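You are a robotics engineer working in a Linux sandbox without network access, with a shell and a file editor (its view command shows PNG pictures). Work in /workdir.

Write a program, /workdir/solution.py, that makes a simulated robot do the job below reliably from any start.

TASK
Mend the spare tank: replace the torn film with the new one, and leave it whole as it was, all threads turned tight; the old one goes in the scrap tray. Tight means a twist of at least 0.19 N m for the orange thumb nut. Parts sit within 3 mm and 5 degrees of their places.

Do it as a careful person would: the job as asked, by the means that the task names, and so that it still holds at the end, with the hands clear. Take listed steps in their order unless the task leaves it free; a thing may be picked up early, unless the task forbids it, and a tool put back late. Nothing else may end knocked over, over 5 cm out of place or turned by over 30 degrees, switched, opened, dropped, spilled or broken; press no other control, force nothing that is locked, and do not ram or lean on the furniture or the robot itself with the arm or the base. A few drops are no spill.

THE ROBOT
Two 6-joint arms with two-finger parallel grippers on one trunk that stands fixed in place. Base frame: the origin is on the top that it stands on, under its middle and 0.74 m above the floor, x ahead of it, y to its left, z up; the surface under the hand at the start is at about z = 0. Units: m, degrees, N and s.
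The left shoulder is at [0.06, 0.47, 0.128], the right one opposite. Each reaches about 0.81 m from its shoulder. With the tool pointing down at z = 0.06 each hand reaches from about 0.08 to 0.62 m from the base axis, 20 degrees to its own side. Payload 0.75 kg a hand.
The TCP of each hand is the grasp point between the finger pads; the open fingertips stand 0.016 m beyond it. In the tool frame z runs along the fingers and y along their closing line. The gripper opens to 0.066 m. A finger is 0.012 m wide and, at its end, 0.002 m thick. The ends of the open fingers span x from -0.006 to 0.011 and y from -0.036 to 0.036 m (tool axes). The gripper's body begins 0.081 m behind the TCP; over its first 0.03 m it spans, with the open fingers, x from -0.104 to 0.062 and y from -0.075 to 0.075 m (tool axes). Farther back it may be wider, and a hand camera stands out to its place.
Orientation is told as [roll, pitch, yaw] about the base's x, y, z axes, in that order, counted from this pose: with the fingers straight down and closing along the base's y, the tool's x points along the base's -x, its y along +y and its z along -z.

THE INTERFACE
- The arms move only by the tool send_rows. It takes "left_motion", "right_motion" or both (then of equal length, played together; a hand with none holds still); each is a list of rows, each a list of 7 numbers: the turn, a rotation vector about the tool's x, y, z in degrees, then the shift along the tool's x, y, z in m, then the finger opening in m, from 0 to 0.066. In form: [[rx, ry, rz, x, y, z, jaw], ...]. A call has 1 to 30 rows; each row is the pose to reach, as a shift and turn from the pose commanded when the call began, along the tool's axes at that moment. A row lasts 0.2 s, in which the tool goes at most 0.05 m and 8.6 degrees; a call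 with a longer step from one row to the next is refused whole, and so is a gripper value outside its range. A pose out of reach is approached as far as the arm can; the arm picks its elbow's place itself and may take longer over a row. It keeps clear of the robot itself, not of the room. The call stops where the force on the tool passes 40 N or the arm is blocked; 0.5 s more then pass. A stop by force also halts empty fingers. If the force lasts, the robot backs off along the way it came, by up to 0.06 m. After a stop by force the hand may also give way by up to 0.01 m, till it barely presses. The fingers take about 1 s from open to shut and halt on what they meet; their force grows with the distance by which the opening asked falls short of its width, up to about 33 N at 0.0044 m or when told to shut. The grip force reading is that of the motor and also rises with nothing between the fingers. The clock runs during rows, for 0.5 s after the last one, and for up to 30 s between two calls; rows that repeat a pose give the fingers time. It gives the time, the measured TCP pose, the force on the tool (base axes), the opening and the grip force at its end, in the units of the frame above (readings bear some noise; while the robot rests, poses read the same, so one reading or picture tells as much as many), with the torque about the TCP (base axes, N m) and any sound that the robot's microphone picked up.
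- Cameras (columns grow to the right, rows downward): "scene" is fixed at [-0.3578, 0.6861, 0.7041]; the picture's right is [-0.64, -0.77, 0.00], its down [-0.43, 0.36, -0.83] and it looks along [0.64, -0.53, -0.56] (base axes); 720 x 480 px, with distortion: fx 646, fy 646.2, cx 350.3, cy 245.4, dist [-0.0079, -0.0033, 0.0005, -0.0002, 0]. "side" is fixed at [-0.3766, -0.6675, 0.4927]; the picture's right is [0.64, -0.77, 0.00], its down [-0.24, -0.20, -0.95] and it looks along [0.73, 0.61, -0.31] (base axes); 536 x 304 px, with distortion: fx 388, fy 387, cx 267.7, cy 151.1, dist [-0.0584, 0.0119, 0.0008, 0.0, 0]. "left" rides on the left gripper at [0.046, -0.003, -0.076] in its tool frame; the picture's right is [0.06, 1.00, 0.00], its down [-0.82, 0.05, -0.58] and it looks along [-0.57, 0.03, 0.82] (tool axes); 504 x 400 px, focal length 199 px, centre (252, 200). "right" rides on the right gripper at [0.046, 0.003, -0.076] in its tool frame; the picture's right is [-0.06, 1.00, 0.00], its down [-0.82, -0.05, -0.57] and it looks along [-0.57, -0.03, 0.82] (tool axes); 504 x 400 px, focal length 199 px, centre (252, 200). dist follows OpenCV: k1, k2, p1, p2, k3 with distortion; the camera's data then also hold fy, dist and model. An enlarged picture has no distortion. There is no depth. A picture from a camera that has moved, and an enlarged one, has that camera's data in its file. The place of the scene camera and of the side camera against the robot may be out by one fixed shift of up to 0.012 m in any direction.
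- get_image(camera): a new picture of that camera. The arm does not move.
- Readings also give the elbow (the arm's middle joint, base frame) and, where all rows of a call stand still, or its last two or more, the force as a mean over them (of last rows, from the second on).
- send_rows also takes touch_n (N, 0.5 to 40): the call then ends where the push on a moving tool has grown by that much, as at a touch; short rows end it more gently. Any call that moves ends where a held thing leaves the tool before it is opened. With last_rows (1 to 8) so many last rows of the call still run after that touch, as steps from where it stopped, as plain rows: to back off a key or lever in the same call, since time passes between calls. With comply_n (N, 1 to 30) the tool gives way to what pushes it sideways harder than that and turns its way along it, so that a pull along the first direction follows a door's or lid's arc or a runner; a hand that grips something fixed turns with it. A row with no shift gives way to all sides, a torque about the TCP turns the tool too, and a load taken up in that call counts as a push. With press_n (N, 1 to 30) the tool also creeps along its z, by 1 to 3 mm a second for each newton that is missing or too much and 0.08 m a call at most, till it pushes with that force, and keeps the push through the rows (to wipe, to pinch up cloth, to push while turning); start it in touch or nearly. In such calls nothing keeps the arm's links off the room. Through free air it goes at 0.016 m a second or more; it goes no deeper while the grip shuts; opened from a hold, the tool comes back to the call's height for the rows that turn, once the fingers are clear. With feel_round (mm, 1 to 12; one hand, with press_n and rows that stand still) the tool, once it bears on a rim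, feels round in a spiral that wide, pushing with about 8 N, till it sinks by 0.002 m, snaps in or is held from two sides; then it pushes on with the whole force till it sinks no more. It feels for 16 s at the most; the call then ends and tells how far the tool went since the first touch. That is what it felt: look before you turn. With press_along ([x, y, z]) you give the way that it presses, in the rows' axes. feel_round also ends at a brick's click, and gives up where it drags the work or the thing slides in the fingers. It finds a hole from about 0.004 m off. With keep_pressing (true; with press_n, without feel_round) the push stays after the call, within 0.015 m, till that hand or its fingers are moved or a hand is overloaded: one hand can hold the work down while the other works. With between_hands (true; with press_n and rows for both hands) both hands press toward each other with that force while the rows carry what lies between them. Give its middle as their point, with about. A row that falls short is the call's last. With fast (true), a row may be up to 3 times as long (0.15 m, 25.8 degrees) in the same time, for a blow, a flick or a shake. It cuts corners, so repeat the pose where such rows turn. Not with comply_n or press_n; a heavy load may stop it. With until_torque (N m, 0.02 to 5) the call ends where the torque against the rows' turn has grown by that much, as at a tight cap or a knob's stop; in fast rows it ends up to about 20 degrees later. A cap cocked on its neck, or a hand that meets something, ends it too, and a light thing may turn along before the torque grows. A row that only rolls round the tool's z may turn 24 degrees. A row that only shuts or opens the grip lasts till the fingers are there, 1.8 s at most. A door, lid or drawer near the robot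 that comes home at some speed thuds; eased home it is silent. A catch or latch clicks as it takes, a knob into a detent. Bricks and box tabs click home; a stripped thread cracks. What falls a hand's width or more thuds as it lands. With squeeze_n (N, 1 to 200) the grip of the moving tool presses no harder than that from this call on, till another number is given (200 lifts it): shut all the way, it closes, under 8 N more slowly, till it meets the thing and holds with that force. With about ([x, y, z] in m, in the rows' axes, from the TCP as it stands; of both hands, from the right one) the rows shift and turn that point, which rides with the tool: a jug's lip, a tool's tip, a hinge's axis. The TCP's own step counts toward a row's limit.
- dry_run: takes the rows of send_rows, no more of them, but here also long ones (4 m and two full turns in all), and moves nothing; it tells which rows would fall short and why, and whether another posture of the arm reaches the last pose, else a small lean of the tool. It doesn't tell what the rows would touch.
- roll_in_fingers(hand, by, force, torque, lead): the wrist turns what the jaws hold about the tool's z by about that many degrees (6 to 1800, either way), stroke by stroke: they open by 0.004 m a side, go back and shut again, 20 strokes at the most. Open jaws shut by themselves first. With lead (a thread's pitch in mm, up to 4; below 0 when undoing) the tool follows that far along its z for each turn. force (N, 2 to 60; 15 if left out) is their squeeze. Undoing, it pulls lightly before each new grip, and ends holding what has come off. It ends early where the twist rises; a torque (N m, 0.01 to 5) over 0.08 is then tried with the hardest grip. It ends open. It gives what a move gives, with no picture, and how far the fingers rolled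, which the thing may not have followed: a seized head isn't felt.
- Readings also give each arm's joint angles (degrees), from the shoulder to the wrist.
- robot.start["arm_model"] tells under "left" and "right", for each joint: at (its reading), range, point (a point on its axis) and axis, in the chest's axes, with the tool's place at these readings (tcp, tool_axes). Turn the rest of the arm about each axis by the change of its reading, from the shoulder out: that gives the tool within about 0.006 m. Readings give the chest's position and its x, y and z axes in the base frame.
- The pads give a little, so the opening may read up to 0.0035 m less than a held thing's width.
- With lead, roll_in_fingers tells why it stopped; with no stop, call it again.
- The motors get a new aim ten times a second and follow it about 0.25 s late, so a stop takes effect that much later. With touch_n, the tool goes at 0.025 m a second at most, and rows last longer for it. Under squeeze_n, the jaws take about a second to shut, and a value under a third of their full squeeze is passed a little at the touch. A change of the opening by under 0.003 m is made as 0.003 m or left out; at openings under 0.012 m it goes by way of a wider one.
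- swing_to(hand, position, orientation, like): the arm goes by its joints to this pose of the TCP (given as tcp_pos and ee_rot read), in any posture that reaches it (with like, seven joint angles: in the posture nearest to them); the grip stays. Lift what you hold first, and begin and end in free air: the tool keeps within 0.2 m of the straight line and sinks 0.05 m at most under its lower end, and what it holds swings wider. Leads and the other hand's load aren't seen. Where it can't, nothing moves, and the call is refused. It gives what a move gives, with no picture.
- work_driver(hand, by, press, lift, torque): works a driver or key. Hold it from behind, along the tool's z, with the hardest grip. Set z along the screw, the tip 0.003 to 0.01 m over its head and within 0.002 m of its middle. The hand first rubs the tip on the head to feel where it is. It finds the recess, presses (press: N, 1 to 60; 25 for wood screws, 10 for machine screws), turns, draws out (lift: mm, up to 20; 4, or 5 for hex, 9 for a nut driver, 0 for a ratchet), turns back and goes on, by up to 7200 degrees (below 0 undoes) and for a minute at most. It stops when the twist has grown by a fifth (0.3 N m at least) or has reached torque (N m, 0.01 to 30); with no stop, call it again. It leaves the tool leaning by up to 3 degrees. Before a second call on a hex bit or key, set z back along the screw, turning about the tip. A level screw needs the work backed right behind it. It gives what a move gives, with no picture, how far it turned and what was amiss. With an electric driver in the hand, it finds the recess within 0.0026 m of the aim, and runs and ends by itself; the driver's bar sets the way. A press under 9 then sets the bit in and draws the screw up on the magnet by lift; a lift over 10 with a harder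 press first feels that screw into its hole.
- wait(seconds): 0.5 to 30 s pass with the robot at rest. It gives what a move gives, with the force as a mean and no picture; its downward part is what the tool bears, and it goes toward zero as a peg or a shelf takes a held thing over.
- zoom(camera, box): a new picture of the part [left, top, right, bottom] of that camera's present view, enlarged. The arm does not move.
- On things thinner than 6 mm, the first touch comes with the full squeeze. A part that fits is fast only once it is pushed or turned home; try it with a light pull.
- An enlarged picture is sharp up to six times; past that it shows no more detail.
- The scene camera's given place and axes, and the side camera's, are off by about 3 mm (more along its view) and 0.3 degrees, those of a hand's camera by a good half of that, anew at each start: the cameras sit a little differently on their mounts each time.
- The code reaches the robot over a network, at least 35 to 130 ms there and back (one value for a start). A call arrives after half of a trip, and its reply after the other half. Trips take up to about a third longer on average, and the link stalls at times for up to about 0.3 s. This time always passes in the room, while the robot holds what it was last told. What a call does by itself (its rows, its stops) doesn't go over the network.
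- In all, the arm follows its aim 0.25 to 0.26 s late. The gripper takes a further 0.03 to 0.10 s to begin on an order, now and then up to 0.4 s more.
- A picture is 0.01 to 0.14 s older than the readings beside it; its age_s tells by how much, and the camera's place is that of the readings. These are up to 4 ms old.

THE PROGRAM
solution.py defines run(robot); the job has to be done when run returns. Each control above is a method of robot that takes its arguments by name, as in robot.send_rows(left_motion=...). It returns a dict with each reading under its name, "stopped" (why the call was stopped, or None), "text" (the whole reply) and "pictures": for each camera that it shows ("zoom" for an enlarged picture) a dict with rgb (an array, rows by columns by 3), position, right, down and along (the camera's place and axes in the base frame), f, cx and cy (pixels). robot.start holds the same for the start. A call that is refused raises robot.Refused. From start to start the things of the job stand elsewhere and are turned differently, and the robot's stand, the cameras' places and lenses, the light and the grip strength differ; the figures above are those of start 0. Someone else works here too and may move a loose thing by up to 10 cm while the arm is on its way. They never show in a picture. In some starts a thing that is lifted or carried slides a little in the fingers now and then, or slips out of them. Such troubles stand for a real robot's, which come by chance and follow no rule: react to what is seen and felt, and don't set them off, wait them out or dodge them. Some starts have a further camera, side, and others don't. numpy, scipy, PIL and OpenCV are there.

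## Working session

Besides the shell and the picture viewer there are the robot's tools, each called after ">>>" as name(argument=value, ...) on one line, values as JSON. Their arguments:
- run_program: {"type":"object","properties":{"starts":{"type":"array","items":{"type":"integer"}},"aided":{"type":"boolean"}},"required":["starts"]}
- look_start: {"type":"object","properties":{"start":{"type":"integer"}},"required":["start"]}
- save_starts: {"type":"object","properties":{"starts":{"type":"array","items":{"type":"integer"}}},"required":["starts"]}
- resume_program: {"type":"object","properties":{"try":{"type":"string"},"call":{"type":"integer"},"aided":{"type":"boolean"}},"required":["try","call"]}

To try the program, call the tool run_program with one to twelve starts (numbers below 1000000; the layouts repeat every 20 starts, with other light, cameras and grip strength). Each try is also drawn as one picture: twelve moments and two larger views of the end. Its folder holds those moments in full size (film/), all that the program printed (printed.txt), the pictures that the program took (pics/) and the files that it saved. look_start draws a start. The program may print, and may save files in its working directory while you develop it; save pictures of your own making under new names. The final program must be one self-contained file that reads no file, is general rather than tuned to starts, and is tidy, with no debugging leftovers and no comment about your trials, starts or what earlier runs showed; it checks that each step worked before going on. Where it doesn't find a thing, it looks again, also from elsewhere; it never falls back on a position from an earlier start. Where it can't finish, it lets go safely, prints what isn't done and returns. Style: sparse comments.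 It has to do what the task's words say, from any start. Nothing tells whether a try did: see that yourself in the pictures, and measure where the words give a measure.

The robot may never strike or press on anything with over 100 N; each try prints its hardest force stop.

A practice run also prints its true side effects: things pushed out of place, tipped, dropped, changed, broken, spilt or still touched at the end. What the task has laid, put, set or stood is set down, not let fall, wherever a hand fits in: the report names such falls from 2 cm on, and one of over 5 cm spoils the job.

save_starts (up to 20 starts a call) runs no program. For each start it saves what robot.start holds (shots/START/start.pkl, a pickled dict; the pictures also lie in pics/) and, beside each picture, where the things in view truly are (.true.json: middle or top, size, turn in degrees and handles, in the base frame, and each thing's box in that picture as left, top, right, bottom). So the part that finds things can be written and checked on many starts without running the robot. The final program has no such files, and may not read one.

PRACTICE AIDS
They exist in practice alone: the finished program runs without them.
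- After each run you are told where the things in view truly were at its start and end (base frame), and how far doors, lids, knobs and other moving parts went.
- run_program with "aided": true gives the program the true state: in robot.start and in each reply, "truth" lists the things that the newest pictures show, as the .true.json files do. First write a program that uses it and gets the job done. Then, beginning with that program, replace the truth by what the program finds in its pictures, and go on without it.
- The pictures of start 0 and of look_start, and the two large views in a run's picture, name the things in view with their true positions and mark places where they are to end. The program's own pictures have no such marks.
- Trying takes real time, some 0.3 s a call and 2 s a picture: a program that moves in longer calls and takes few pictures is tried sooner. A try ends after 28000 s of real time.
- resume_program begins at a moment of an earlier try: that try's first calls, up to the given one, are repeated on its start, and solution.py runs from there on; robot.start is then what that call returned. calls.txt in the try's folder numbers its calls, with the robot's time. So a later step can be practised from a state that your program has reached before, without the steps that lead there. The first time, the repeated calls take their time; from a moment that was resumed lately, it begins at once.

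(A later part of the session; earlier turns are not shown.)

```bash
cd /workdir; cat dev/vision.py dev/parts.py dev/hand.py
```

```text
"""Mend the spare tank: nuts off, rim and gasket aside, torn film to scrap, then rebuild with the new film."""
from collections import namedtuple
from contextlib import suppress
from itertools import chain, islice, product
from operator import itemgetter

import cv2
import numpy as np
from scipy.linalg import block_diag
from scipy.spatial.transform import Rotation

# ---------------------------------------------------------------- poses

DOWN = np.diag([-1.0, 1.0, -1.0])
SCORE = itemgetter(0)


def pose(position=(0, 0, 0), rotation=np.eye(3)):
    T = np.eye(4)
    T[:3, :3] = rotation
    T[:3, 3] = position
    return T


def turn(x=0.0, y=0.0, z=0.0):
    return Rotation.from_euler('xyz', [x, y, z], degrees=True).as_matrix()


def flat(x, y, z=0.0, yaw=0.0):
    return pose((x, y, z), turn(z=yaw))


def inv(T):
    return pose(-T[:3, :3].T @ T[:3, 3], T[:3, :3].T)


def about(point, rotation):
    return pose(point) @ pose(rotation=rotation) @ pose(np.negative(point))


def apply(T, points):
    return np.asarray(points, float) @ T[:3, :3].T + T[:3, 3]


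def rotvec(R):
    return Rotation.from_matrix(R).as_rotvec(degrees=True)


def rotmat(v):
    return Rotation.from_rotvec(v, degrees=True).as_matrix()


def yaw_of(T):
    return float(np.degrees(np.arctan2(T[1, 0] - T[0, 1], T[0, 0] + T[1, 1])))


def tilt_of(T):
    return float(np.degrees(np.arccos(np.clip(T[2, 2], -1, 1))))


def tool_yaw(T):
    return yaw_of(T[:3, :3] @ DOWN)


def down(x, y, z, yaw=0.0):
    return pose((x, y, z), turn(z=yaw) @ DOWN)


def raised(T, by):
    return pose((0, 0, by)) @ T


def wrap(angle, period=360.0):
    return (angle + period / 2) % period - period / 2


def norm(v):
    return float(np.linalg.norm(v))


def unit(v):
    return v / (np.linalg.norm(v, axis=-1, keepdims=True) + 1e-12)


# ---------------------------------------------------------------- pictures

OTHER, ORANGE, RED, YELLOW, GREEN, WHITE, BLACK, GLOSSY, GREY, TABLE, SHEET, STEEL = range(12)


def ramp(x, lo, hi):
    return np.clip((x - lo) / (hi - lo), 0, 1)


def colour_scores(rgb):
    """Membership (0 to 1) of RGB values in each colour class, along a new last axis."""
    shape = rgb.shape[:-1]
    hsv = cv2.cvtColor(rgb.reshape(-1, 1, 3).astype(np.float32), cv2.COLOR_RGB2HSV).reshape(*shape, 3)
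    h, s, v = hsv[..., 0], hsv[..., 1], hsv[..., 2]

    def hue(centre, full, none):
        return ramp(np.abs(wrap(h - centre)), none, full)

    out = np.zeros(shape + (STEEL + 1,), np.float32)
    out[..., ORANGE] = hue(22, 9, 15) * ramp(s, 0.3, 0.5) * ramp(v, 45, 70)
    out[..., RED] = hue(-3, 10, 17) * ramp(s, 0.25, 0.45) * ramp(v, 35, 55)
    out[..., YELLOW] = hue(51, 11, 19) * ramp(s, 0.3, 0.5) * ramp(v, 35, 55)
    out[..., GREEN] = hue(132, 28, 42) * ramp(s, 0.18, 0.35) * ramp(v, 25, 45)
    out[..., WHITE] = ramp(s, 0.3, 0.2) * ramp(v, 70, 105)
    out[..., BLACK] = ramp(np.log(v + 1), 5.2, 4.0) * ramp(s * v, 40, 22)
    out[..., GLOSSY] = 0.3 * out[..., BLACK] + 0.7 * ramp(s, 0.3, 0.15)
    out[..., GREY] = ramp(s, 0.32, 0.22) * ramp(v, 45, 65)
    out[..., TABLE] = hue(210, 16, 28) * ramp(s, 0.15, 0.27) * ramp(v, 40, 60)
    out[..., SHEET] = ramp(s, 0.4, 0.28) * ramp(v, 60, 90)
    return out


class View:
    """One picture with its camera; `hidden` marks the pixels that the robot's own fingers cover."""

    def __init__(self, picture):
        self.rgb = np.asarray(picture['rgb'])[..., :3].astype(np.float32)
        self.f, self.centre = picture['f'], np.array([picture['cx'], picture['cy']]) - 0.5
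        if picture.get('dist') is not None:
            K = np.array([[self.f, 0, self.centre[0]], [0, picture.get('fy', self.f), self.centre[1]], [0, 0, 1]])
            square = K.copy()
            square[1, 1] = self.f
            self.rgb = cv2.undistort(self.rgb, K, np.array(picture['dist'], float), None, square)
        self.eye = np.array(picture['position'], float)
        self.axes = Rotation.from_matrix([picture['right'], picture['down'], picture['along']]).as_matrix()
        self.size = np.array(self.rgb.shape[1::-1])
        self.hidden = np.zeros(self.rgb.shape[:2], np.uint8)
        self.smooth = cv2.GaussianBlur(self.rgb, (0, 0), 0.6)

    def move(self, motion):
        self.eye, self.axes = apply(motion, self.eye), self.axes @ motion[:3, :3].T

    def project(self, points):
        q = (np.asarray(points, float) - self.eye) @ self.axes.T
        return q[..., :2] / np.maximum(q[..., 2:], 1e-4) * self.f + self.centre

    def depth(self, points):
        return (np.asarray(points, float) - self.eye) @ self.axes[2]

    def rays(self, pixels):
        q = (np.asarray(pixels, float) - self.centre) / self.f
        return q @ self.axes[:2] + self.axes[2]

    def shows(self, pixels, margin=0.0):
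        ok = np.all((pixels >= margin) & (pixels <= self.size - 1 - margin), axis=-1)
        ij = np.clip(np.round(pixels), 0, self.size - 1).astype(int)
        return ok & (self.hidden[ij[..., 1], ij[..., 0]] == 0)

    def sample(self, pixels):
        grid = pixels.reshape(len(pixels), -1, 2).astype(np.float32)
        out = cv2.remap(self.smooth, grid, None, cv2.INTER_LINEAR, borderMode=cv2.BORDER_REPLICATE)
        return out.reshape(pixels.shape[:-1] + (3,))

    def hide(self, shape, T):
        pixels = np.indices(self.hidden.shape).reshape(2, -1)[::-1].T
        hit = np.isfinite(cast(self.eye, self.rays(pixels), [(shape, T)])[0]).reshape(self.hidden.shape)
        self.hidden |= cv2.dilate(np.uint8(hit), np.ones((7, 7), np.uint8))

    def colour_at(self, points, colour):
        """How far each point of a grid shows in that colour; 0 where the point is out of sight."""
        pixels = self.project(points)
        return colour_scores(self.sample(pixels))[..., colour] * (self.shows(pixels) & (self.depth(points) > 0.02))


# ---------------------------------------------------------------- shapes


class Shape:
    """A rigid part made of coloured boxes and upright cylinders (sizes in mm), with points along its edges.

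    An edge point holds its place, its direction, the way to the axis of its rounding, a radius and a colour.
    """

    def __init__(self):
        self.boxes, self.cylinders, self.edges = [], [], np.zeros((0, 11))

    def line(self, a, b, colour, inset=(0, 0, 0), radius=0.0, spacing=0.002):
        n = max(2, int(norm(b - a) / spacing))
        points = a + (b - a) * ((np.arange(n) + 0.5) / n)[:, None]
        self.edges = np.vstack([self.edges, np.c_[points, np.tile([*unit(b - a), *inset, radius, colour], (n, 1))]])

    def box(self, xs, ys, zs, colour, rounding=0.0, spacing=0.002):
        ends = np.sort([xs, ys, zs], axis=1).T / 1000.0
        self.boxes.append([*ends.ravel(), colour])
        for axis, i, j in np.ndindex(3, 2, 2):
            (a, b), inset = ends.copy(), np.zeros(3)
            for other, k in (((axis + 1) % 3, i), ((axis + 2) % 3, j)):
                a[other] = b[other] = ends[k, other]
                inset[other] = (1 - 2 * k) * rounding / 1000
            self.line(a, b, colour, inset, spacing=spacing)
        return self

    def frame(self, outer, inner, zs, colour, spacing=0.002):
        for s in (-1, 1):
            self.box((s * inner[0], s * outer[0]), (-outer[1], outer[1]), zs, colour, spacing=spacing)
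            self.box((-inner[0], inner[0]), (s * inner[1], s * outer[1]), zs, colour, spacing=spacing)
        return self

    def cylinder(self, x, y, r, zs, colour):
        x, y, r, z0, z1 = np.array([x, y, r, *zs]) / 1000.0
        self.cylinders.append([x, y, r, z0, z1, colour])
        a = np.linspace(0, 2 * np.pi, max(24, int(4000 * r)), endpoint=False)
        for z, side in ((z0, -1), (z1, 1)):
            rows = np.broadcast_arrays(x + r * np.cos(a), y + r * np.sin(a), z, -np.sin(a), np.cos(a), *[0] * 5, colour)
            self.edges = np.vstack([self.edges, np.transpose(rows)])
            self.line(np.array([x, y, z0]), np.array([x, y, z1]), colour, radius=side * r, spacing=0.0015)
        return self

    def bounds(self):
        points, radius = self.edges[:, :3], np.abs(self.edges[:, 9:10]) * (1, 1, 0)
        return (points - radius).min(0), (points + radius).max(0)

    def gap(self, points):
        """How near the points come to the shape, in its own axes."""
        outside = [np.maximum(box[:3] - points, points - box[3:6]) for box in self.boxes]
        for x, y, r, z0, z1, _ in self.cylinders:
            outside.append(np.c_[np.linalg.norm(points[:, :2] - (x, y), axis=1) - r, z0 - points[:, 2], points[:, 2] - z1])
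        return np.linalg.norm(np.maximum(outside, 0), axis=-1).min()

    def cast(self, eye, rays):
        """Depth and colour at which each ray first meets the shape, in the shape's own axes."""
        rays = np.where(np.abs(rays) < 1e-9, 1e-9, rays)
        depths, colours = [], []
        for box in self.boxes:
            a, b = (box[:3] - eye) / rays, (box[3:6] - eye) / rays
            near, far = np.minimum(a, b).max(1), np.maximum(a, b).min(1)
            depths.append(np.where((near < far) & (near > 0), near, np.inf))
            colours.append(box[6])
        for x, y, r, z0, z1, colour in self.cylinders:
            o = eye[:2] - (x, y)
            qa, qb = (rays[:, :2] ** 2).sum(1), rays[:, :2] @ o
            root = np.sqrt(np.maximum(qb ** 2 - qa * (o @ o - r * r), 0))
            a, b = (z0 - eye[2]) / rays[:, 2], (z1 - eye[2]) / rays[:, 2]
            near = np.maximum((-qb - root) / qa, np.minimum(a, b))
            far = np.minimum((-qb + root) / qa, np.maximum(a, b))
            depths.append(np.where((near < far) & (near > 0), near, np.inf))
            colours.append(colour)
        depths = np.array(depths)
        return depths.min(0), np.array(colours, int)[depths.argmin(0)]


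class Part:
    """A shape with its pose, and the doubt in that pose (mm and degrees) as a covariance."""

    def __init__(self, name, shape, T, doubt=(0.01,) * 6):
        self.name, self.shape = name, shape
        self.set(T, doubt)

    def set(self, T, doubt):
        self.T, self.cov = T, np.diag(np.square(doubt, dtype=float))

    def loosen(self, doubt):
        self.cov = self.cov + np.diag(np.square(doubt))

    def lowest(self):
        return apply(self.T, self.shape.edges[:, :3])[:, 2].min()


def cast(eye, rays, bodies):
    """Depth and colour of the first of the (shape, pose) bodies along each ray."""
    depth, colour = np.full(len(rays), np.inf), np.full(len(rays), OTHER)
    for shape, T in bodies:
        d, c = shape.cast(apply(inv(T), eye), rays @ T[:3, :3])
        first = d < depth
        depth[first], colour[first] = d[first], c[first]
    return depth, colour


def outline(view, bodies):
    """Edge points that should show as a change of colour: place, normal, colour inside and outside, and body."""
    rows = np.vstack([np.c_[apply(T, s.edges[:, :3]), s.edges[:, 3:6] @ T[:3, :3].T, s.edges[:, 6:9] @ T[:3, :3].T,
                            s.edges[:, 9:], [i] * len(s.edges)] for i, (s, T) in enumerate(bodies)])
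    rows = rows[(view.depth(rows[:, :3]) > 0.02) & view.shows(view.project(rows[:, :3]), 3)]
    inset, own, owner = rows[:, 6:9], rows[:, 10].astype(int), rows[:, 11].astype(int)
    across, radius = np.cross(rows[:, 3:6], rows[:, :3] - view.eye), rows[:, 9:10]
    sine = np.clip(radius / (np.linalg.norm(across, axis=1, keepdims=True) + 1e-9), -1, 1)
    across = unit(across)
    points = rows[:, :3] + radius * (np.sqrt(1 - sine ** 2) * across + sine * np.cross(rows[:, 3:6], across))
    pixels, depth = view.project(points), view.depth(points)
    along = view.project(points + 1e-4 * rows[:, 3:6]) - pixels
    normals = unit(along[:, ::-1] * (1, -1))
    (da, ca), (db, cb) = (cast(view.eye, view.rays(pixels + s * 0.1 * normals), bodies) for s in (-1, 1))
    slack = 0.001 + depth / view.f
    a_is_own = (ca == own) & (np.abs(da - depth) < slack) & (db > depth - slack)
    b_is_own = (cb == own) & (np.abs(db - depth) < slack) & (da > depth - slack)
    keep = (ca != cb) & (a_is_own | b_is_own) & (np.linalg.norm(along, axis=1) > 0.3e-4 * view.f / depth)
    for s, colour in ((-1, ca), (1, cb)):
        keep[keep] = cast(view.eye, view.rays((pixels + s * 1.5 * normals)[keep]), bodies)[1] == colour[keep]
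    points += inset - across * (np.sign((across * inset).sum(1)) * np.linalg.norm(inset, axis=1) / 2 ** 0.5)[:, None]
    beyond = np.where(b_is_own, ca, cb)
    # Steel mirrors its surroundings, so its edge is where the colour behind it ends.
    steel = own == STEEL
    normals[b_is_own != steel] *= -1
    inside = np.where(steel, np.where(beyond == OTHER, TABLE, beyond), own)
    outside = np.where(steel | (beyond == STEEL), OTHER, beyond)
    return points[keep], normals[keep], inside[keep], outside[keep], owner[keep]


def find_edges(view, points, normals, inside, outside, reach):
    """Search along each normal for the expected change of colour; gives the pixels found and their quality."""
    pixels = view.project(points)
    steps = np.arange(-reach - 3, reach + 3.01, 0.5)
    line = pixels[:, None] + steps[None, :, None] * normals[:, None]
    side = normals[:, None, ::-1] * (1, -1)
    profile = (view.sample(line) + view.sample(line + side) + view.sample(line - side)) / 3
    scores = colour_scores(profile)
    n = np.arange(len(points))
    own, beyond = scores[n, :, inside], scores[n, :, outside]
    beyond[outside == OTHER] = 1.0
    fall = profile[:, 3:-7] - profile[:, 7:-3]
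    strength = np.linalg.norm(fall, axis=2)
    colours = ramp(np.maximum(own[:, :-10], own[:, 2:-8]) - np.minimum(own[:, 10:], own[:, 8:-2]), 0.05, 0.6)
    colours *= 0.4 + 0.6 * beyond[:, 10:]
    # A glossy black face may show in any shade, a grey lip may border on shadow, and orange pales at a grazing angle.
    glossy = ((inside == GLOSSY) | (outside == GLOSSY))[:, None]
    shadow = (inside == GREY)[:, None] & (fall.sum(2) > 0)
    paled = (inside == ORANGE)[:, None] & (fall[..., 0] - fall[..., 2] > 8) & (profile[:, 2:-8, 0] > profile[:, 2:-8, 2])
    colours = np.maximum(colours, 0.5 * (glossy | shadow | paled)) * view.shows(line[:, 5:-5])
    peak = np.zeros(strength.shape, bool)
    peak[:, 1:-1] = (strength[:, 1:-1] >= strength[:, :-2]) & (strength[:, 1:-1] > strength[:, 2:])
    quality = colours * ramp(strength, 5, 30) * peak
    offsets = steps[5:-5]
    best = np.clip((quality * np.exp(-0.5 * (offsets / reach) ** 2)).argmax(1), 1, len(offsets) - 2)
    a, b, c = strength[n, best - 1], strength[n, best], strength[n, best + 1]
    shift = offsets[best] + 0.5 * np.clip(0.5 * (a - c) / np.minimum(a - 2 * b + c, -1e-6), -0.5, 0.5)
    return pixels + shift[:, None] * normals, quality[n, best]


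def search(view, parts, sought, span, step, yaws=(0.0,)):
    """The level motion, from a grid, that best lays the outline of the sought parts on the picture."""
    points, normals, inside, _, owner = outline(view, [(p.shape, p.T) for p in parts])
    pick = np.flatnonzero(np.array([p in sought for p in parts])[owner] & (inside != TABLE))
    if len(pick) < 6:
        return np.eye(4)
    pick = pick[::1 + len(pick) // 400]
    points, normals, inside = points[pick], normals[pick], inside[pick]
    grid = np.arange(-round(span / step), round(span / step) + 1) * step
    middle = points.mean(0)
    turns = [about(middle, turn(z=yaw)) for yaw in yaws]
    motions = np.array([pose((x, y, 0)) @ T for T in turns for x in grid for y in grid])
    gap = max(1.0, step * view.f / np.median(view.depth(points)))
    maps = cv2.GaussianBlur(colour_scores(view.smooth), (0, 0), gap)
    pixels = view.project(np.einsum('mij,nj->mni', motions[:, :3, :3], points) + motions[:, None, :3, 3])
    a, b = (np.clip(np.round(pixels + s * gap * normals), 0, view.size - 1).astype(int) for s in (-1, 1))
    change = maps[a[..., 1], a[..., 0], inside] - maps[b[..., 1], b[..., 0], inside]
    total = (change * view.shows(pixels) * np.where(inside >= BLACK, 0.3, 1.0)).sum(1)
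    total *= 1 - 0.05 * np.linalg.norm(motions[:, :3, :3] @ middle + motions[:, :3, 3] - middle, axis=1) / span
    return motions[total.argmax()] if total.max() > 0 else np.eye(4)


class Fit:
    """Lays the edges of the parts on pictures from one place, moving each part as far as its doubt allows.

    With an arm, its camera may be off as well. `reaches` are the search distances in mm, round by round;
    `first` gives some parts, or under the arm all that it does not hold, a motion to begin with.
    """

    def __init__(self, views, parts, reaches=(4, 2, 1, 1), arm=None, first=None, edges=outline):
        self.views, self.parts, self.arm = views, list(parts), arm
        self.movers = self.parts + [arm] * bool(arm)
        self.held = [bool(arm) and p is arm.held for p in self.movers]
        self.pivots = np.array([(arm if held else p).T[:3, 3] for p, held in zip(self.movers, self.held)])
        self.x = np.zeros((len(self.movers), 6))
        for i, mover in enumerate(self.movers):
            M = (first or {}).get(mover, np.eye(4))
            self.x[i] = *(apply(M, self.pivots[i]) - self.pivots[i]) * 1000, *rotvec(M[:3, :3])
        self.prior = block_diag(*[np.linalg.inv(p.cov) for p in self.movers])
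        for reach in reaches:
            found = [self.match(view, reach, edges) for view in views]
            for step in range(5):
                self.improve(found, 0.6 ** (step + 1))

    def motion(self, i):
        return pose(self.x[i, :3] / 1000) @ about(self.pivots[i], rotmat(self.x[i, 3:]))

    def apparent(self, i):
        return self.motion(-1) @ self.motion(i) if self.arm and not self.held[i] else self.motion(i)

    def match(self, view, reach, edges):
        motions = [self.apparent(i) for i in range(len(self.parts))]
        points, normals, inside, outside, owner = edges(view, [(p.shape, M @ p.T) for p, M in zip(self.parts, motions)])
        found = []
        for i in np.unique(owner):
            own = owner == i
            scale = view.f / 1000 / np.median(view.depth(points[own]))
            pixels = round(float(np.clip(reach * scale, 2, 60)))
            seen, quality = find_edges(view, points[own], normals[own], inside[own], outside[own], pixels)
            found.append((i, apply(inv(motions[i]), points[own]), normals[own], seen, quality, pixels, scale))
        return found

    def improve(self, found, tightness):
        self.H, g = self.prior.copy(), -self.prior @ self.x.ravel()
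        self.matched, self.expected = np.zeros((2, len(self.parts)), int)
        for view, matches in zip(self.views, found):
            for i, points, normals, seen, quality, pixels, scale in matches:
                P = apply(self.apparent(i), points)
                now = view.project(P)
                error = ((seen - now) * normals).sum(1)
                lean = (normals * (now - view.centre)).sum(1, keepdims=True) / view.f
                slope = (normals @ view.axes[:2] - lean * view.axes[2]) * (view.f / view.depth(P))[:, None]
                movers = [i] + [len(self.parts)] * (bool(self.arm) and not self.held[i])
                levers = [P - self.pivots[k] - self.x[k, :3] / 1000 for k in movers]
                J = np.hstack([np.c_[slope / 1000, np.radians(np.cross(lever, slope))] for lever in levers])
                noise = max(0.6, 0.12 * scale, pixels * tightness)
                weight = quality * (quality > 0.25) / (1 + (error / noise) ** 2) ** 2 / (2.5 * noise) ** 2
                columns = (6 * np.array(movers)[:, None] + np.arange(6)).ravel()
                self.H[np.ix_(columns, columns)] += J.T @ (J * weight[:, None])
                g[columns] += J.T @ (weight * error)
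                self.matched[i] += ((quality > 0.25) & (np.abs(error) < max(1.0, 0.4 * scale))).sum()
                self.expected[i] += len(P)
        self.x += np.linalg.solve(self.H, g).reshape(-1, 6)

    def count(self, *parts):
        return sum(self.matched[self.parts.index(p)] for p in parts or self.parts)

    def share(self, *parts):
        """The share of these parts' edges that lie where the pictures show them."""
        return self.count(*parts) / max(1, sum(self.expected[self.parts.index(p)] for p in parts))

    def accept(self):
        back = inv(self.motion(-1)) if self.arm else np.eye(4)
        cov = np.linalg.inv(self.H)
        for i, mover in enumerate(self.movers):
            mover.cov = cov[6 * i:6 * i + 6, 6 * i:6 * i + 6]
            if mover is self.arm:
                mover.correct(back)
            elif self.held[i]:
                self.arm.hold = inv(self.arm.T) @ self.motion(i) @ mover.T
            else:
                mover.T = self.motion(i) @ mover.T
        for view in self.views:
            view.move(back)


CELL = 0.004


def level_grid(centre, half, z=0.0):
    xs, ys = (c + CELL * np.arange(-round(h / CELL), round(h / CELL) + 1) for c, h in zip(centre, half))
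    return np.stack(np.broadcast_arrays(xs[None, :], ys[:, None], z), axis=-1)


def spot(views, bodies, colours, near, within, yaws, keep=3, on_table=False, floor=0.0):
    """The likeliest places of a level group of bodies, by their coloured faces: [(score, pose), ...]."""
    half = 0.025 + max(np.linalg.norm(apply(T, shape.edges[:, :3])[:, :2], axis=1).max() for shape, T in bodies)
    plan, eye = level_grid((0, 0), (half, half)), np.array([0, 0, 10.0])
    depth, colour = (a.reshape(plan.shape[:2]) for a in cast(eye, plan.reshape(-1, 3) - eye, bodies))
    middle, total = (len(plan) - 1) / 2, 0.0
    for c in colours:
        mask = np.float32(colour == c)
        ring = cv2.dilate(mask, np.ones((9, 9))) - cv2.dilate(mask, np.ones((3, 3)))
        kernel = mask / mask.sum() - ring / ring.sum()
        heights = floor + eye[2] * (1 - np.array([1, depth.min()] if on_table else [np.median(depth[colour == c])]))
        image = np.inf
        for grid in (level_grid(near, np.add(within, half), z) for z in heights):
            image = np.minimum(image, np.mean([v.colour_at(grid, c) - on_table * v.colour_at(grid, TABLE) for v in views], axis=0))
        turned = (cv2.warpAffine(kernel, cv2.getRotationMatrix2D((middle, middle), -yaw, 1), mask.shape) for yaw in yaws)
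        total = total + np.array([cv2.filter2D(np.float32(image), -1, k, borderType=cv2.BORDER_CONSTANT) for k in turned])
    best = total.max(0) / (len(colours) + on_table) * np.all(np.abs(grid[..., :2] - near) <= within, axis=-1)
    found = []
    for _ in range(keep):
        at = np.unravel_index(best.argmax(), best.shape)
        found.append((float(best[at]), flat(*grid[at][:2], floor, yaws[total[:, at[0], at[1]].argmax()])))
        best[np.linalg.norm(grid - grid[at], axis=-1) < 0.6 * half] = 0
    return found


# ---------------------------------------------------------------- the things (mm; x across the tank, y along it)

OUTER, INNER = (56, 83), (41, 68)
CORNERS = [(-1, -1), (1, -1), (1, 1), (-1, 1)]


def film_shape(colour):
    shape = Shape().frame(OUTER, INNER, (0, 4), colour).box((-41, 41), (-68, 68), (1.5, 2), SHEET)
    for s in (-1, 1):
        shape.box((-15, 15), (s * 87, s * 99), (0, 20), colour, 1.5).box((-15, 15), (s * 83, s * 88), (0, 4), colour)
    return shape


OLD_FILM, NEW_FILM = film_shape(YELLOW), film_shape(GREEN)
GASKET = Shape().frame(OUTER, INNER, (0, 3), RED)
RIM = Shape().frame(OUTER, INNER, (0, 19.99), BLACK).frame(OUTER, INNER, (19.99, 20), GLOSSY, 0.004)
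NUT = Shape().cylinder(0, 0, 13.3, (5, 15), ORANGE).cylinder(0, 0, 6, (0, 5), ORANGE).cylinder(0, 0, 3.2, (-0.01, 15.01), STEEL)
PLATE = Shape().frame(OUTER, INNER, (7.99, 8), STEEL)
STOPS = Shape()
for sx, sy in CORNERS:
    PLATE.cylinder(sx * 48.5, sy * 75.5, 3, (8, 47.3), STEEL).cylinder(sx * 48.5, sy * 75.5, 2.2, (47.3, 48), STEEL)
    RIM.cylinder(sx * 48.5, sy * 75.5, 4, (20, 20.01), BLACK)
    STOPS.box((sx * 28, sx * 72.5), (sy * 83.7, sy * 99.4), (0, 7), WHITE, 1.0)
    STOPS.box((sx * 56.7, sx * 72.5), (sy * 50, sy * 84.7), (0, 7), WHITE, 1.0)
for sx in (-1, 1):
    GASKET.box((sx * 60, sx * 72), (-15, 15), (0, 18), RED, 1.5).box((sx * 56, sx * 61), (-15, 15), (0, 3), RED)
TRAY = Shape().frame((90, 130), (86, 126), (0, 30), GREY).box((-88, 88), (-128, 128), (0, 4), GREY)
TRAY.edges = Shape().box((-90, 90), (-130, 130), (0, 30), GREY, spacing=0.004).edges
LEAFLET = Shape().box((0, 305), (-210, 210), (-2, 0), WHITE, spacing=0.005)
LEAFLET_FOOT = Shape().box((0, 30), (-210, 210), (0, 2), WHITE, spacing=0.02)
LEAFLET_SLOPE = pose(rotation=turn(y=-60.2))
KEEP_CLEAR = Shape().box((-90, 90), (-120, 120), (0, 50), OTHER, spacing=0.05)
GROUND = Shape().box((-2000, 2000), (-2000, 2000), (-10, 0), TABLE, spacing=9)
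COLOURS = {OLD_FILM: YELLOW, NEW_FILM: GREEN, GASKET: RED, RIM: GLOSSY, NUT: ORANGE, TRAY: GREY}
SYMMETRY = {OLD_FILM: (0, 180), NEW_FILM: (0, 180), NUT: range(0, 360, 45)}

# How each thing is taken: the tool's poses on it, the opening before and in the grip, and its play there (tool axes).
Grip = namedtuple('Grip', 'holds jaw width play')
FILM_GRIP = Grip([down(0, s * 0.093, 0.022, yaw) for s in (-1, 1) for yaw in (0, 180)], 0.028, 0.012, (2, 0.3, 2, 2, 3, 0.7))
GRIPS = {
    OLD_FILM: FILM_GRIP,
    NEW_FILM: FILM_GRIP,
    GASKET: FILM_GRIP._replace(holds=[down(s * 0.066, 0, 0.021, yaw) for s in (-1, 1) for yaw in (-90, 90)]),
    RIM: Grip([down(sx * 0.0485, sy * 0.026, 0.021, -90 * sy) for sx, sy in CORNERS], 0.03, 0.015, (2, 0.4, 2, 3, 3, 0.7)),
    NUT: Grip([down(0, 0, 0.019, yaw) for yaw in range(0, 360, 30)], 0.04, 0.026, (2, 0.3, 1.5, 0.7, 3, 0.1)),
}
KNOB = np.array([0, 0, 0.01])


def nut_resting(tilt):
    """A nut on the table with its top leaning toward x and its knob's middle over the origin."""
    s, c = np.sin(np.radians(tilt)), np.cos(np.radians(tilt))
    return pose((0, 0, max(0.0133 * s + 0.005 * abs(c), 0.006 * s + 0.01 * c)), turn(y=tilt)) @ pose(-KNOB)


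# ---------------------------------------------------------------- the fingers as their camera sees them

# Outline of one shut finger in the tool frame: the tip's two corners, then round the blade and its knuckle.
FINGER = np.array([[8.4, -0.1, 15.5], [-1.9, -0.2, 15.5], [-26.6, 6.8, -51.7], [-38, 12, -63], [-12, 2, -75],
                   [11, 39, -69], [29, 22, -54], [31, 18, -52], [19.2, 22.2, -35.5]]) / 1000


def finger(T, opening, side):
    return apply(T, (FINGER + (0, opening / 2, 0)) * (1, side, 1))


def hide_fingers(view, T, opening):
    for side in (-1, 1):
        polygon = np.clip(view.project(finger(T, opening, side)), -2e4, 2e4)
        cv2.fillPoly(view.hidden, [np.round(polygon).astype(np.int32)], 1)
    grow = 2 * round(view.f / 90) + 1
    view.hidden = cv2.dilate(view.hidden, np.ones((grow, grow), np.uint8))


def finger_edges(view, bodies):
    opening, T = bodies[0]
    points, normals = [], []
    for side in (-1, 1):
        corners = finger(T, opening, side)
        middle = view.project(0.35 * (corners[0] + corners[1]) + 0.15 * (corners[2] + corners[-1]))
        for a, b, start, end in ((0, 1, 0.15, 0.85), (1, 2, 0.03, 0.45), (0, -1, 0.03, 0.4)):
            line = corners[a] + (corners[b] - corners[a]) * np.linspace(start, end, 30)[:, None]
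            first, last = view.project(line[[0, -1]])
            normal = unit(last - first)[::-1] * (1, -1)
            points += list(line)
            normals += [normal * np.sign(normal @ (first - middle))] * len(line)
    seen = view.shows(view.project(points), 4)
    return np.array(points)[seen], np.array(normals)[seen], *(np.full(seen.sum(), v) for v in (BLACK, OTHER, 0))
```

```bash
cd /workdir; cat dev/arm.py dev/room.py
```

```text
# ---------------------------------------------------------------- the arms

JOINTS = [0, 1, 3, 4, 5, 6]
WIDE = 0.066
DEAD_BAND = np.array([0.3, 0.66, 0.36, 0.1, 0.03, 0.24])
SCATTER = np.array([0.08, 0.09, 0.12, 0.11, 0.16, 0.11])
DROOP = np.array([0, 150, 150, 0, 0, 0])


class Chain:
    """An arm's kinematics in the base frame; joint angles in degrees."""

    def __init__(self, model, chest):
        self.at = np.array(model['at'])[JOINTS]
        self.range = np.array(model['range'])[JOINTS]
        self.points = apply(chest, np.array(model['point'])[JOINTS])
        self.axes = unit(np.array(model['axis'])[JOINTS]) @ chest[:3, :3].T
        self.tool = chest @ pose(model['tcp'], Rotation.from_matrix(np.array(model['tool_axes']).T).as_matrix())

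    def forward(self, q):
        T, axes, points = np.eye(4), [], []
        for R, axis, point in zip(rotmat(self.axes * (q - self.at)[:, None]), self.axes, self.points):
            axes.append(T[:3, :3] @ axis)
            points.append(apply(T, point))
            T = T @ pose(point - R @ point, R)
        T = T @ self.tool
        return T, np.c_[np.cross(axes, T[:3, 3] - np.array(points)) * np.pi / 180, axes].T

    def inverse(self, goal, q):
        q = np.array(q, float)
        for _ in range(40):
            T, J = self.forward(q)
            error = np.r_[goal[:3, 3] - T[:3, 3], rotvec(goal[:3, :3] @ T[:3, :3].T)]
            step = np.linalg.lstsq(J, error, rcond=None)[0]
            q += step / max(1.0, np.abs(step).max() / 15)
            if np.abs(step).max() < 1e-3:
                break
        return q


class Arm:
    """One arm. Each joint droops, and trails its command by a dead band, which every motion here takes up first.

    A Kalman filter follows what is left of the joints' sag and the commanded pose, which cannot be read.
    """

    def __init__(self, robot, side):
        self.robot, self.side = robot, side
        start = robot.start
        chest = pose(start['chest position'], Rotation.from_matrix(np.array(start['chest axes']).T).as_matrix())
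        self.chain = Chain(start['arm_model'][side], chest)
        self.bias, self.cov = np.eye(4), np.diag([25.0] * 3 + [9.0] * 3)
        self.held, self.hold, self.calibrated = None, np.eye(4), False
        self.sag, self.way, self.filter = np.zeros(6), np.zeros(6), np.eye(12) * 0.05
        self.read(start)
        self.anchor(self.aim(self.q), 0.004, 0.7)
        self.jaw = min(self.opening, WIDE)
        self.sign = 1 if side == 'left' else -1
        axes = [[0.0595 * self.sign, 0.9982, 0], [-0.8165, 0.0487 * self.sign, -0.575], [-0.574, 0.034 * self.sign, 0.818]]
        self.mount = pose((0.046, -0.003 * self.sign, -0.076), Rotation.from_matrix(np.transpose(axes)).as_matrix())

    @property
    def T(self):
        """Where the tool is: its readings, with the offset that its camera last found."""
        return self.offset(self.raw, self.bias)

    def offset(self, T, bias):
        """The pose shifted and turned on the spot by a bias, which swings round with the shoulder."""
        H = flat(0, 0, 0, self.heading(T))
        bias = H @ bias @ inv(H)
        return pose(T[:3, 3] + bias[:3, 3], bias[:3, :3] @ T[:3, :3])

    def read(self, reply):
        self.raw = pose(reply[self.side + '_tcp_pos'], turn(*reply[self.side + '_ee_rot']) @ DOWN)
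        self.q = self.chain.inverse(self.raw, np.array(reply[self.side + '_joint angles'])[JOINTS])
        self.opening = reply[self.side + '_opening']
        self.torque = reply[self.side + '_wrist_torque'][2]
        if self.held:
            self.held.T = self.T @ self.hold

    def correct(self, motion):
        T, H = motion @ self.T, flat(0, 0, 0, self.heading(self.raw))
        self.bias = inv(H) @ pose(T[:3, 3] - self.raw[:3, 3], T[:3, :3] @ self.raw[:3, :3].T) @ H
        if self.held:
            self.held.T = T @ self.hold

    def heading(self, T):
        x, y = T[:2, 3] - self.chain.points[0, :2]
        return np.degrees(np.arctan2(y, x))

    def twist(self, T):
        """The wrist's turn from the middle of its range."""
        return wrap(tool_yaw(T) - self.heading(T))

    def spare(self, T):
        """How far the pose is from the ends of the arm's reach (m) and of the wrist's bend and turn."""
        shoulder, elbow, wrist = self.chain.points[[1, 2, 4]]
        out = apply(T @ inv(self.chain.tool), wrist) - shoulder
        upper, fore, span, level = norm(elbow - shoulder), norm(wrist - elbow), norm(out), norm(out[:2])
        slope = np.arctan2(out[2], level) - np.arccos(np.clip((fore ** 2 + span ** 2 - upper ** 2) / (2 * fore * span), -1, 1))
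        bend = np.degrees(np.arccos(np.clip(np.r_[unit(out[:2]) * np.cos(slope), np.sin(slope)] @ T[:3, 2], -1, 1)))
        near = min(level, norm(T[:2, 3] - shoulder[:2]))
        return min(upper + fore - span, near - 0.16, (bend - 25) / 300, (122 - bend) / 300, (172 - abs(self.twist(T))) / 1000)

    def swing(self, A, B):
        """The change of yaw from A to B, the way that the wrist can go."""
        return self.heading(B) + self.twist(B) - self.heading(A) - self.twist(A)

    def blend(self, A, B, share):
        spin = self.swing(A, B)
        lean = rotvec(A[:3, :3].T @ turn(z=-spin) @ B[:3, :3])
        return pose(A[:3, 3] + (B - A)[:3, 3] * share, turn(z=spin * share) @ A[:3, :3] @ rotmat(lean * share))

    def between(self, A, B, step, angle=5.5):
        """Poses from A (left out) to B that slow down at the end."""
        turning = abs(self.swing(A, B)) + np.degrees(norm((B - A)[:3, 2]))
        steps = np.r_[np.ones(int(max(norm((B - A)[:3, 3]) / step, turning / angle) + 0.1)), 0.55, 0.25, 0.1]
        return [self.blend(A, B, share) for share in np.cumsum(steps) / steps.sum()]

    def joints(self, T, near):
        return self.chain.inverse(self.offset(T, pose(-self.bias[:3, 3], self.bias[:3, :3].T)), near)

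    def aim(self, q):
        return self.chain.forward(q + self.way * DEAD_BAND + DROOP * self.chain.forward(q)[1][2] + self.sag)[0]

    def anchor(self, command, metres, degrees):
        self.command = command
        self.filter = block_diag(self.filter[:6, :6], np.eye(3) * metres ** 2, np.eye(3) * degrees ** 2)

    def learn(self, wanted, travel):
        change = np.eye(12)
        change[6:9, 9:] = np.radians(np.cross(travel, np.eye(3)))
        P = change @ self.filter @ change.T + np.diag([0.002 + 0.05 * norm(travel)] * 6 + [0] * 6)
        H = np.c_[-np.eye(6), np.linalg.inv(self.chain.forward(self.q)[1])]
        gain = P @ H.T @ np.linalg.inv(H @ P @ H.T + np.diag(SCATTER ** 2 + (self.way == 0)))
        x = gain @ np.clip(self.q - wanted, -2, 2)
        self.sag, self.filter = self.sag + x[:6], P - gain @ H @ P
        self.command = pose(self.command[:3, 3] + x[6:9], rotmat(x[9:]) @ self.command[:3, :3])

    def send(self, rows, **options):
        """Play rows, each a pose relative to the commanded one and an opening; gives why they were stopped."""
        before, self.jaw = self.raw, rows[-1][1]
        numbers = [[float(v) for v in (*rotvec(T[:3, :3]), *T[:3, 3], jaw)] for T, jaw in rows]
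        reply = self.robot.send_rows(**{self.side + '_motion': numbers}, **options)
        self.read(reply)
        travel, turned = norm(self.raw[:3, 3] - before[:3, 3]), abs(wrap(tool_yaw(self.raw) - tool_yaw(before)))
        self.cov = self.cov + np.diag([0.02 + 40 * travel + 0.01 * turned] * 3 + [2 * travel + 0.002 * turned] * 3)
        stopped = reply['stopped'] or ('out of reach' if 'out of reach' in reply['text'] else None)
        if stopped:
            self.anchor(self.aim(self.q), 0.004, 0.7)
        else:
            self.command = self.command @ pose(numbers[-1][3:6], rotmat(numbers[-1][:3]))
        return stopped

    def follow(self, path, jaw=None, free=True, **options):
        """Go through the poses, one a row; gives why the motion was stopped, or None."""
        jaw = self.jaw if jaw is None else jaw
        for first in range(0, len(path), 30):
            origin, q, last, rows = self.command, self.q, self.q.copy(), []
            for T in path[first:first + 30]:
                q = self.joints(T, q)
                moves = np.abs(q - last) > 0.03
                self.way[moves], last[moves] = np.sign(q - last)[moves], q[moves]
                rows.append((inv(origin) @ self.aim(q), jaw))
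            stopped = self.send(rows, **options)
            if stopped:
                return stopped
            if free and first + 30 >= len(path):
                self.learn(q, self.command[:3, 3] - origin[:3, 3])
        return None

    def move(self, goal, jaw=None, step=0.03, **options):
        return self.follow(self.between(self.T, goal, step), jaw, **options)

    def miss(self, goal):
        """How far the tool is from the goal; a degree counts as 0.002 m."""
        return max(norm(goal[:3, 3] - self.T[:3, 3]), 0.002 * norm(rotvec(goal[:3, :3].T @ self.T[:3, :3])))

    def settle(self, goal, within, jaw=None, step=0.03):
        """Move through free air until the readings agree with the goal."""
        for _ in range(4):
            stopped = self.move(goal, jaw, step)
            if stopped or self.miss(goal) < within:
                return stopped
        return None

    def grip(self, jaw):
        return self.send([(np.eye(4), jaw)] * 2)

    def spin(self, start, steps, pace=23.5, **options):
        """Wrist turns from a pose, anticlockwise as seen from above, each with its opening: [(degrees, opening), ...]."""
        self.way[:] = 0
        origin = inv(self.command) @ self.aim(self.joints(start, self.q))
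        rows, at, jaw = [], 0.0, None
        for by, opening in steps:
            n = int(np.ceil(abs(by) / pace))
            rows += [(origin @ flat(0, 0, 0, -at - by * k / n), opening) for k in range(opening == jaw, n + 1)]
            at, jaw = at + by, opening
        return self.send(rows, **options)

    def picture(self, box=None):
        if box is None:
            view = View(self.robot.get_image(camera=self.side)['pictures'][self.side])
        else:
            view = View(self.robot.zoom(camera=self.side, box=[int(v) for v in box])['pictures']['zoom'])
        camera = self.T @ self.mount
        view.eye, view.axes = camera[:3, 3], camera[:3, :3].T
        return view

    def look(self, box=None):
        view = self.picture(box)
        hide_fingers(view, self.T, self.opening)
        return view

    def calibrate(self):
        """Find how the camera sits on its mount, from the open fingertips in its picture."""
        fingers = Part('fingers', self.opening, self.T, (3, 3, 3, 0.2, 0.2, 0.2))
        fit = Fit([self.picture((140, 110, 364, 288))], [fingers], (5, 3, 1, 1), edges=finger_edges)
        self.calibrated = fit.share(fingers) > 0.7
        if self.calibrated:
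            self.mount = inv(self.T) @ inv(fit.motion(0)) @ self.T @ self.mount


class Camera:
    """A fixed camera, whose given place is corrected against the tank."""
    held = None

    def __init__(self, robot, name):
        self.robot, self.name, self.motion = robot, name, np.eye(4)
        self.first = View(robot.start['pictures'][name])
        self.T, self.cov = pose(self.first.eye), np.diag([100.0] * 3 + [0.16] * 3)

    def correct(self, motion):
        self.motion = motion @ self.motion

    def look(self):
        view = View(self.robot.get_image(camera=self.name)['pictures'][self.name])
        view.move(self.motion)
        return view


# ---------------------------------------------------------------- room to move


def ring(low, high, z):
    """Points round a level rectangle."""
    xs, ys = (np.linspace(a, b, 2 + int((b - a) / 0.025)) for a, b in zip(low[:2], high[:2]))
    return np.array([(x, y, z) for x in xs for y in ys if x in xs[[0, -1]] or y in ys[[0, -1]]])


BODY = np.vstack([ring((-x0, -y), (x1, y), z) for x0, x1, y, z in (
    (0.03, 0.03, 0.056, -0.05), (0.025, 0.025, 0.075, -0.07), (0, 0.062, 0.013, -0.065), (0, 0.062, 0.013, -0.1),
    (0.104, 0, 0.032, -0.09), (0.104, 0, 0.032, -0.13), (0.035, 0.035, 0.035, -0.2))])
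GRIPPER = np.vstack([BODY, ring((-0.007, -0.022), (0.011, 0.022), 0.016)])


def blades(opening):
    """Points on the ends of both fingers."""
    return np.array([(x, side * (opening / 2 + y), 0.016 - h) for h in (0, 0.008, 0.016, 0.028) for side in (-1, 1)
                     for x in np.linspace(-0.003 - 0.37 * h, 0.009 + 0.21 * h, 4) for y in (0, 0.002 + 0.42 * h)])


# The robot's own camera pole and arm bases, as capsules: two ends and a radius.
CAPSULES = [((0.004, 0, 0.09), (-0.18, 0, 0.6), 0.019), ((0, 0, 0), (0, 0, 0.075), 0.036), ((0, 0, 0), (0, 0, 0.025), 0.055),
            ((0.06, 0.47, 0), (0.06, 0.47, 0.15), 0.07), ((0.06, -0.47, 0), (0.06, -0.47, 0.15), 0.07)]
PLAN = level_grid((0.3, 0.0), (0.55, 0.75))


class Room:
    """What stands higher than the hands travel, and where the table is bare."""

    def __init__(self):
        self.leaflet, self.wall = None, np.inf
        self.bare = np.zeros(PLAN.shape[:2], np.uint8)

    def add_table(self, view):
        bare = np.uint8(cv2.blur(view.colour_at(PLAN, TABLE), (3, 3)) > 0.5)
        self.bare |= cv2.erode(bare, np.ones((3, 3), np.uint8))

    def on_table(self, T):
        return self.bare[np.linalg.norm(PLAN[..., :2] - T[:2, 3], axis=2) < 0.12].sum() > 100

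    def clearance(self, poses, load=None):
        """For each pose, how near (m) the gripper and its load (a shape and its pose in the tool) come to anything."""
        points = GRIPPER
        if load:
            low, high = load[0].bounds()
            points = np.vstack([points, apply(load[1], ring(low, high, 0)), apply(load[1], ring(low, high, high[2]))])
        poses = np.asarray(poses)
        P = np.einsum('mij,nj->mni', poses[:, :3, :3], points) + poses[:, None, :3, 3]
        gaps = [self.wall - P[..., 0]]
        for a, b, radius in CAPSULES:
            along, Q = np.subtract(b, a), P - a
            gaps.append(np.linalg.norm(Q - np.clip(Q @ along / (along @ along), 0, 1)[..., None] * along, axis=-1) - radius)
        if self.leaflet:
            Q, (low, high) = apply(inv(self.leaflet.T), P), LEAFLET.bounds()
            top = apply(self.leaflet.T, high)[2]
            gaps.append(np.max([Q[..., 2], np.abs(Q[..., 1]) - high[1], P[..., 2] - top], axis=0))
        return np.min(gaps, axis=(0, 2))

    def ease(self, arm, poses, load=None):
        """The least margin (m) that these poses leave, in room and in reach."""
        return min(self.clearance(poses, load).min(), *(arm.spare(T) for T in poses))

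    def route(self, arm, goal):
        """The poses to pass on a short, clear way to the goal; None if there is none."""
        load, start = arm.held and (arm.held.shape, arm.hold), arm.T
        wanted = min(0.03, self.clearance([start, goal], load).min() - 0.002)
        reach = min(0.01, arm.spare(start), arm.spare(goal)) - 0.005
        ways = [[goal]]
        for share in (0.5, 0.0, 1.0):
            half = arm.blend(start, goal, share)
            for dx, dy in np.mgrid[-0.24:0.25:0.04, -0.24:0.25:0.04].reshape(2, -1).T:
                via = pose((start[:3, 3] + goal[:3, 3]) / 2 + (dx, dy, 0), half[:3, :3])
                ways.append([via, goal])
        ways += [[raised(start, h - start[2, 3]), raised(goal, h - goal[2, 3]), goal] for h in (0.2, 0.3)]
        ways.sort(key=lambda way: np.linalg.norm(np.diff([T[:3, 3] for T in [start] + way], axis=0), axis=1).sum()
                  + 0.01 * len(way))
        best, margin = None, min(0.005, wanted)
        for way in ways:
            poses = [T for A, B in zip([start] + way, way) for T in arm.between(A, B, 0.02, 10)]
            if all(arm.spare(T) > reach for T in poses):
                gap = self.clearance(poses, load).min()
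                if gap >= wanted:
                    return way
                if gap > margin:
                    best, margin = way, gap
        return best

    def places(self, shape, taken, margin):
        """Points on the bare table with room for the shape, beside the (shape, pose) bodies that have theirs."""
        bare = self.bare.copy()
        for other, T in taken:
            corners = (apply(T, ring(*other.bounds(), 0))[:, :2] - PLAN[0, 0, :2]) / CELL
            cv2.fillConvexPoly(bare, cv2.convexHull(np.int32(np.round(corners))), 0)
        size = 2 * np.int32((shape.bounds()[1][1::-1] + margin) / CELL) + 1
        return PLAN[::2, ::2][cv2.erode(bare, np.ones(size, np.uint8), borderValue=0)[::2, ::2] > 0]
```

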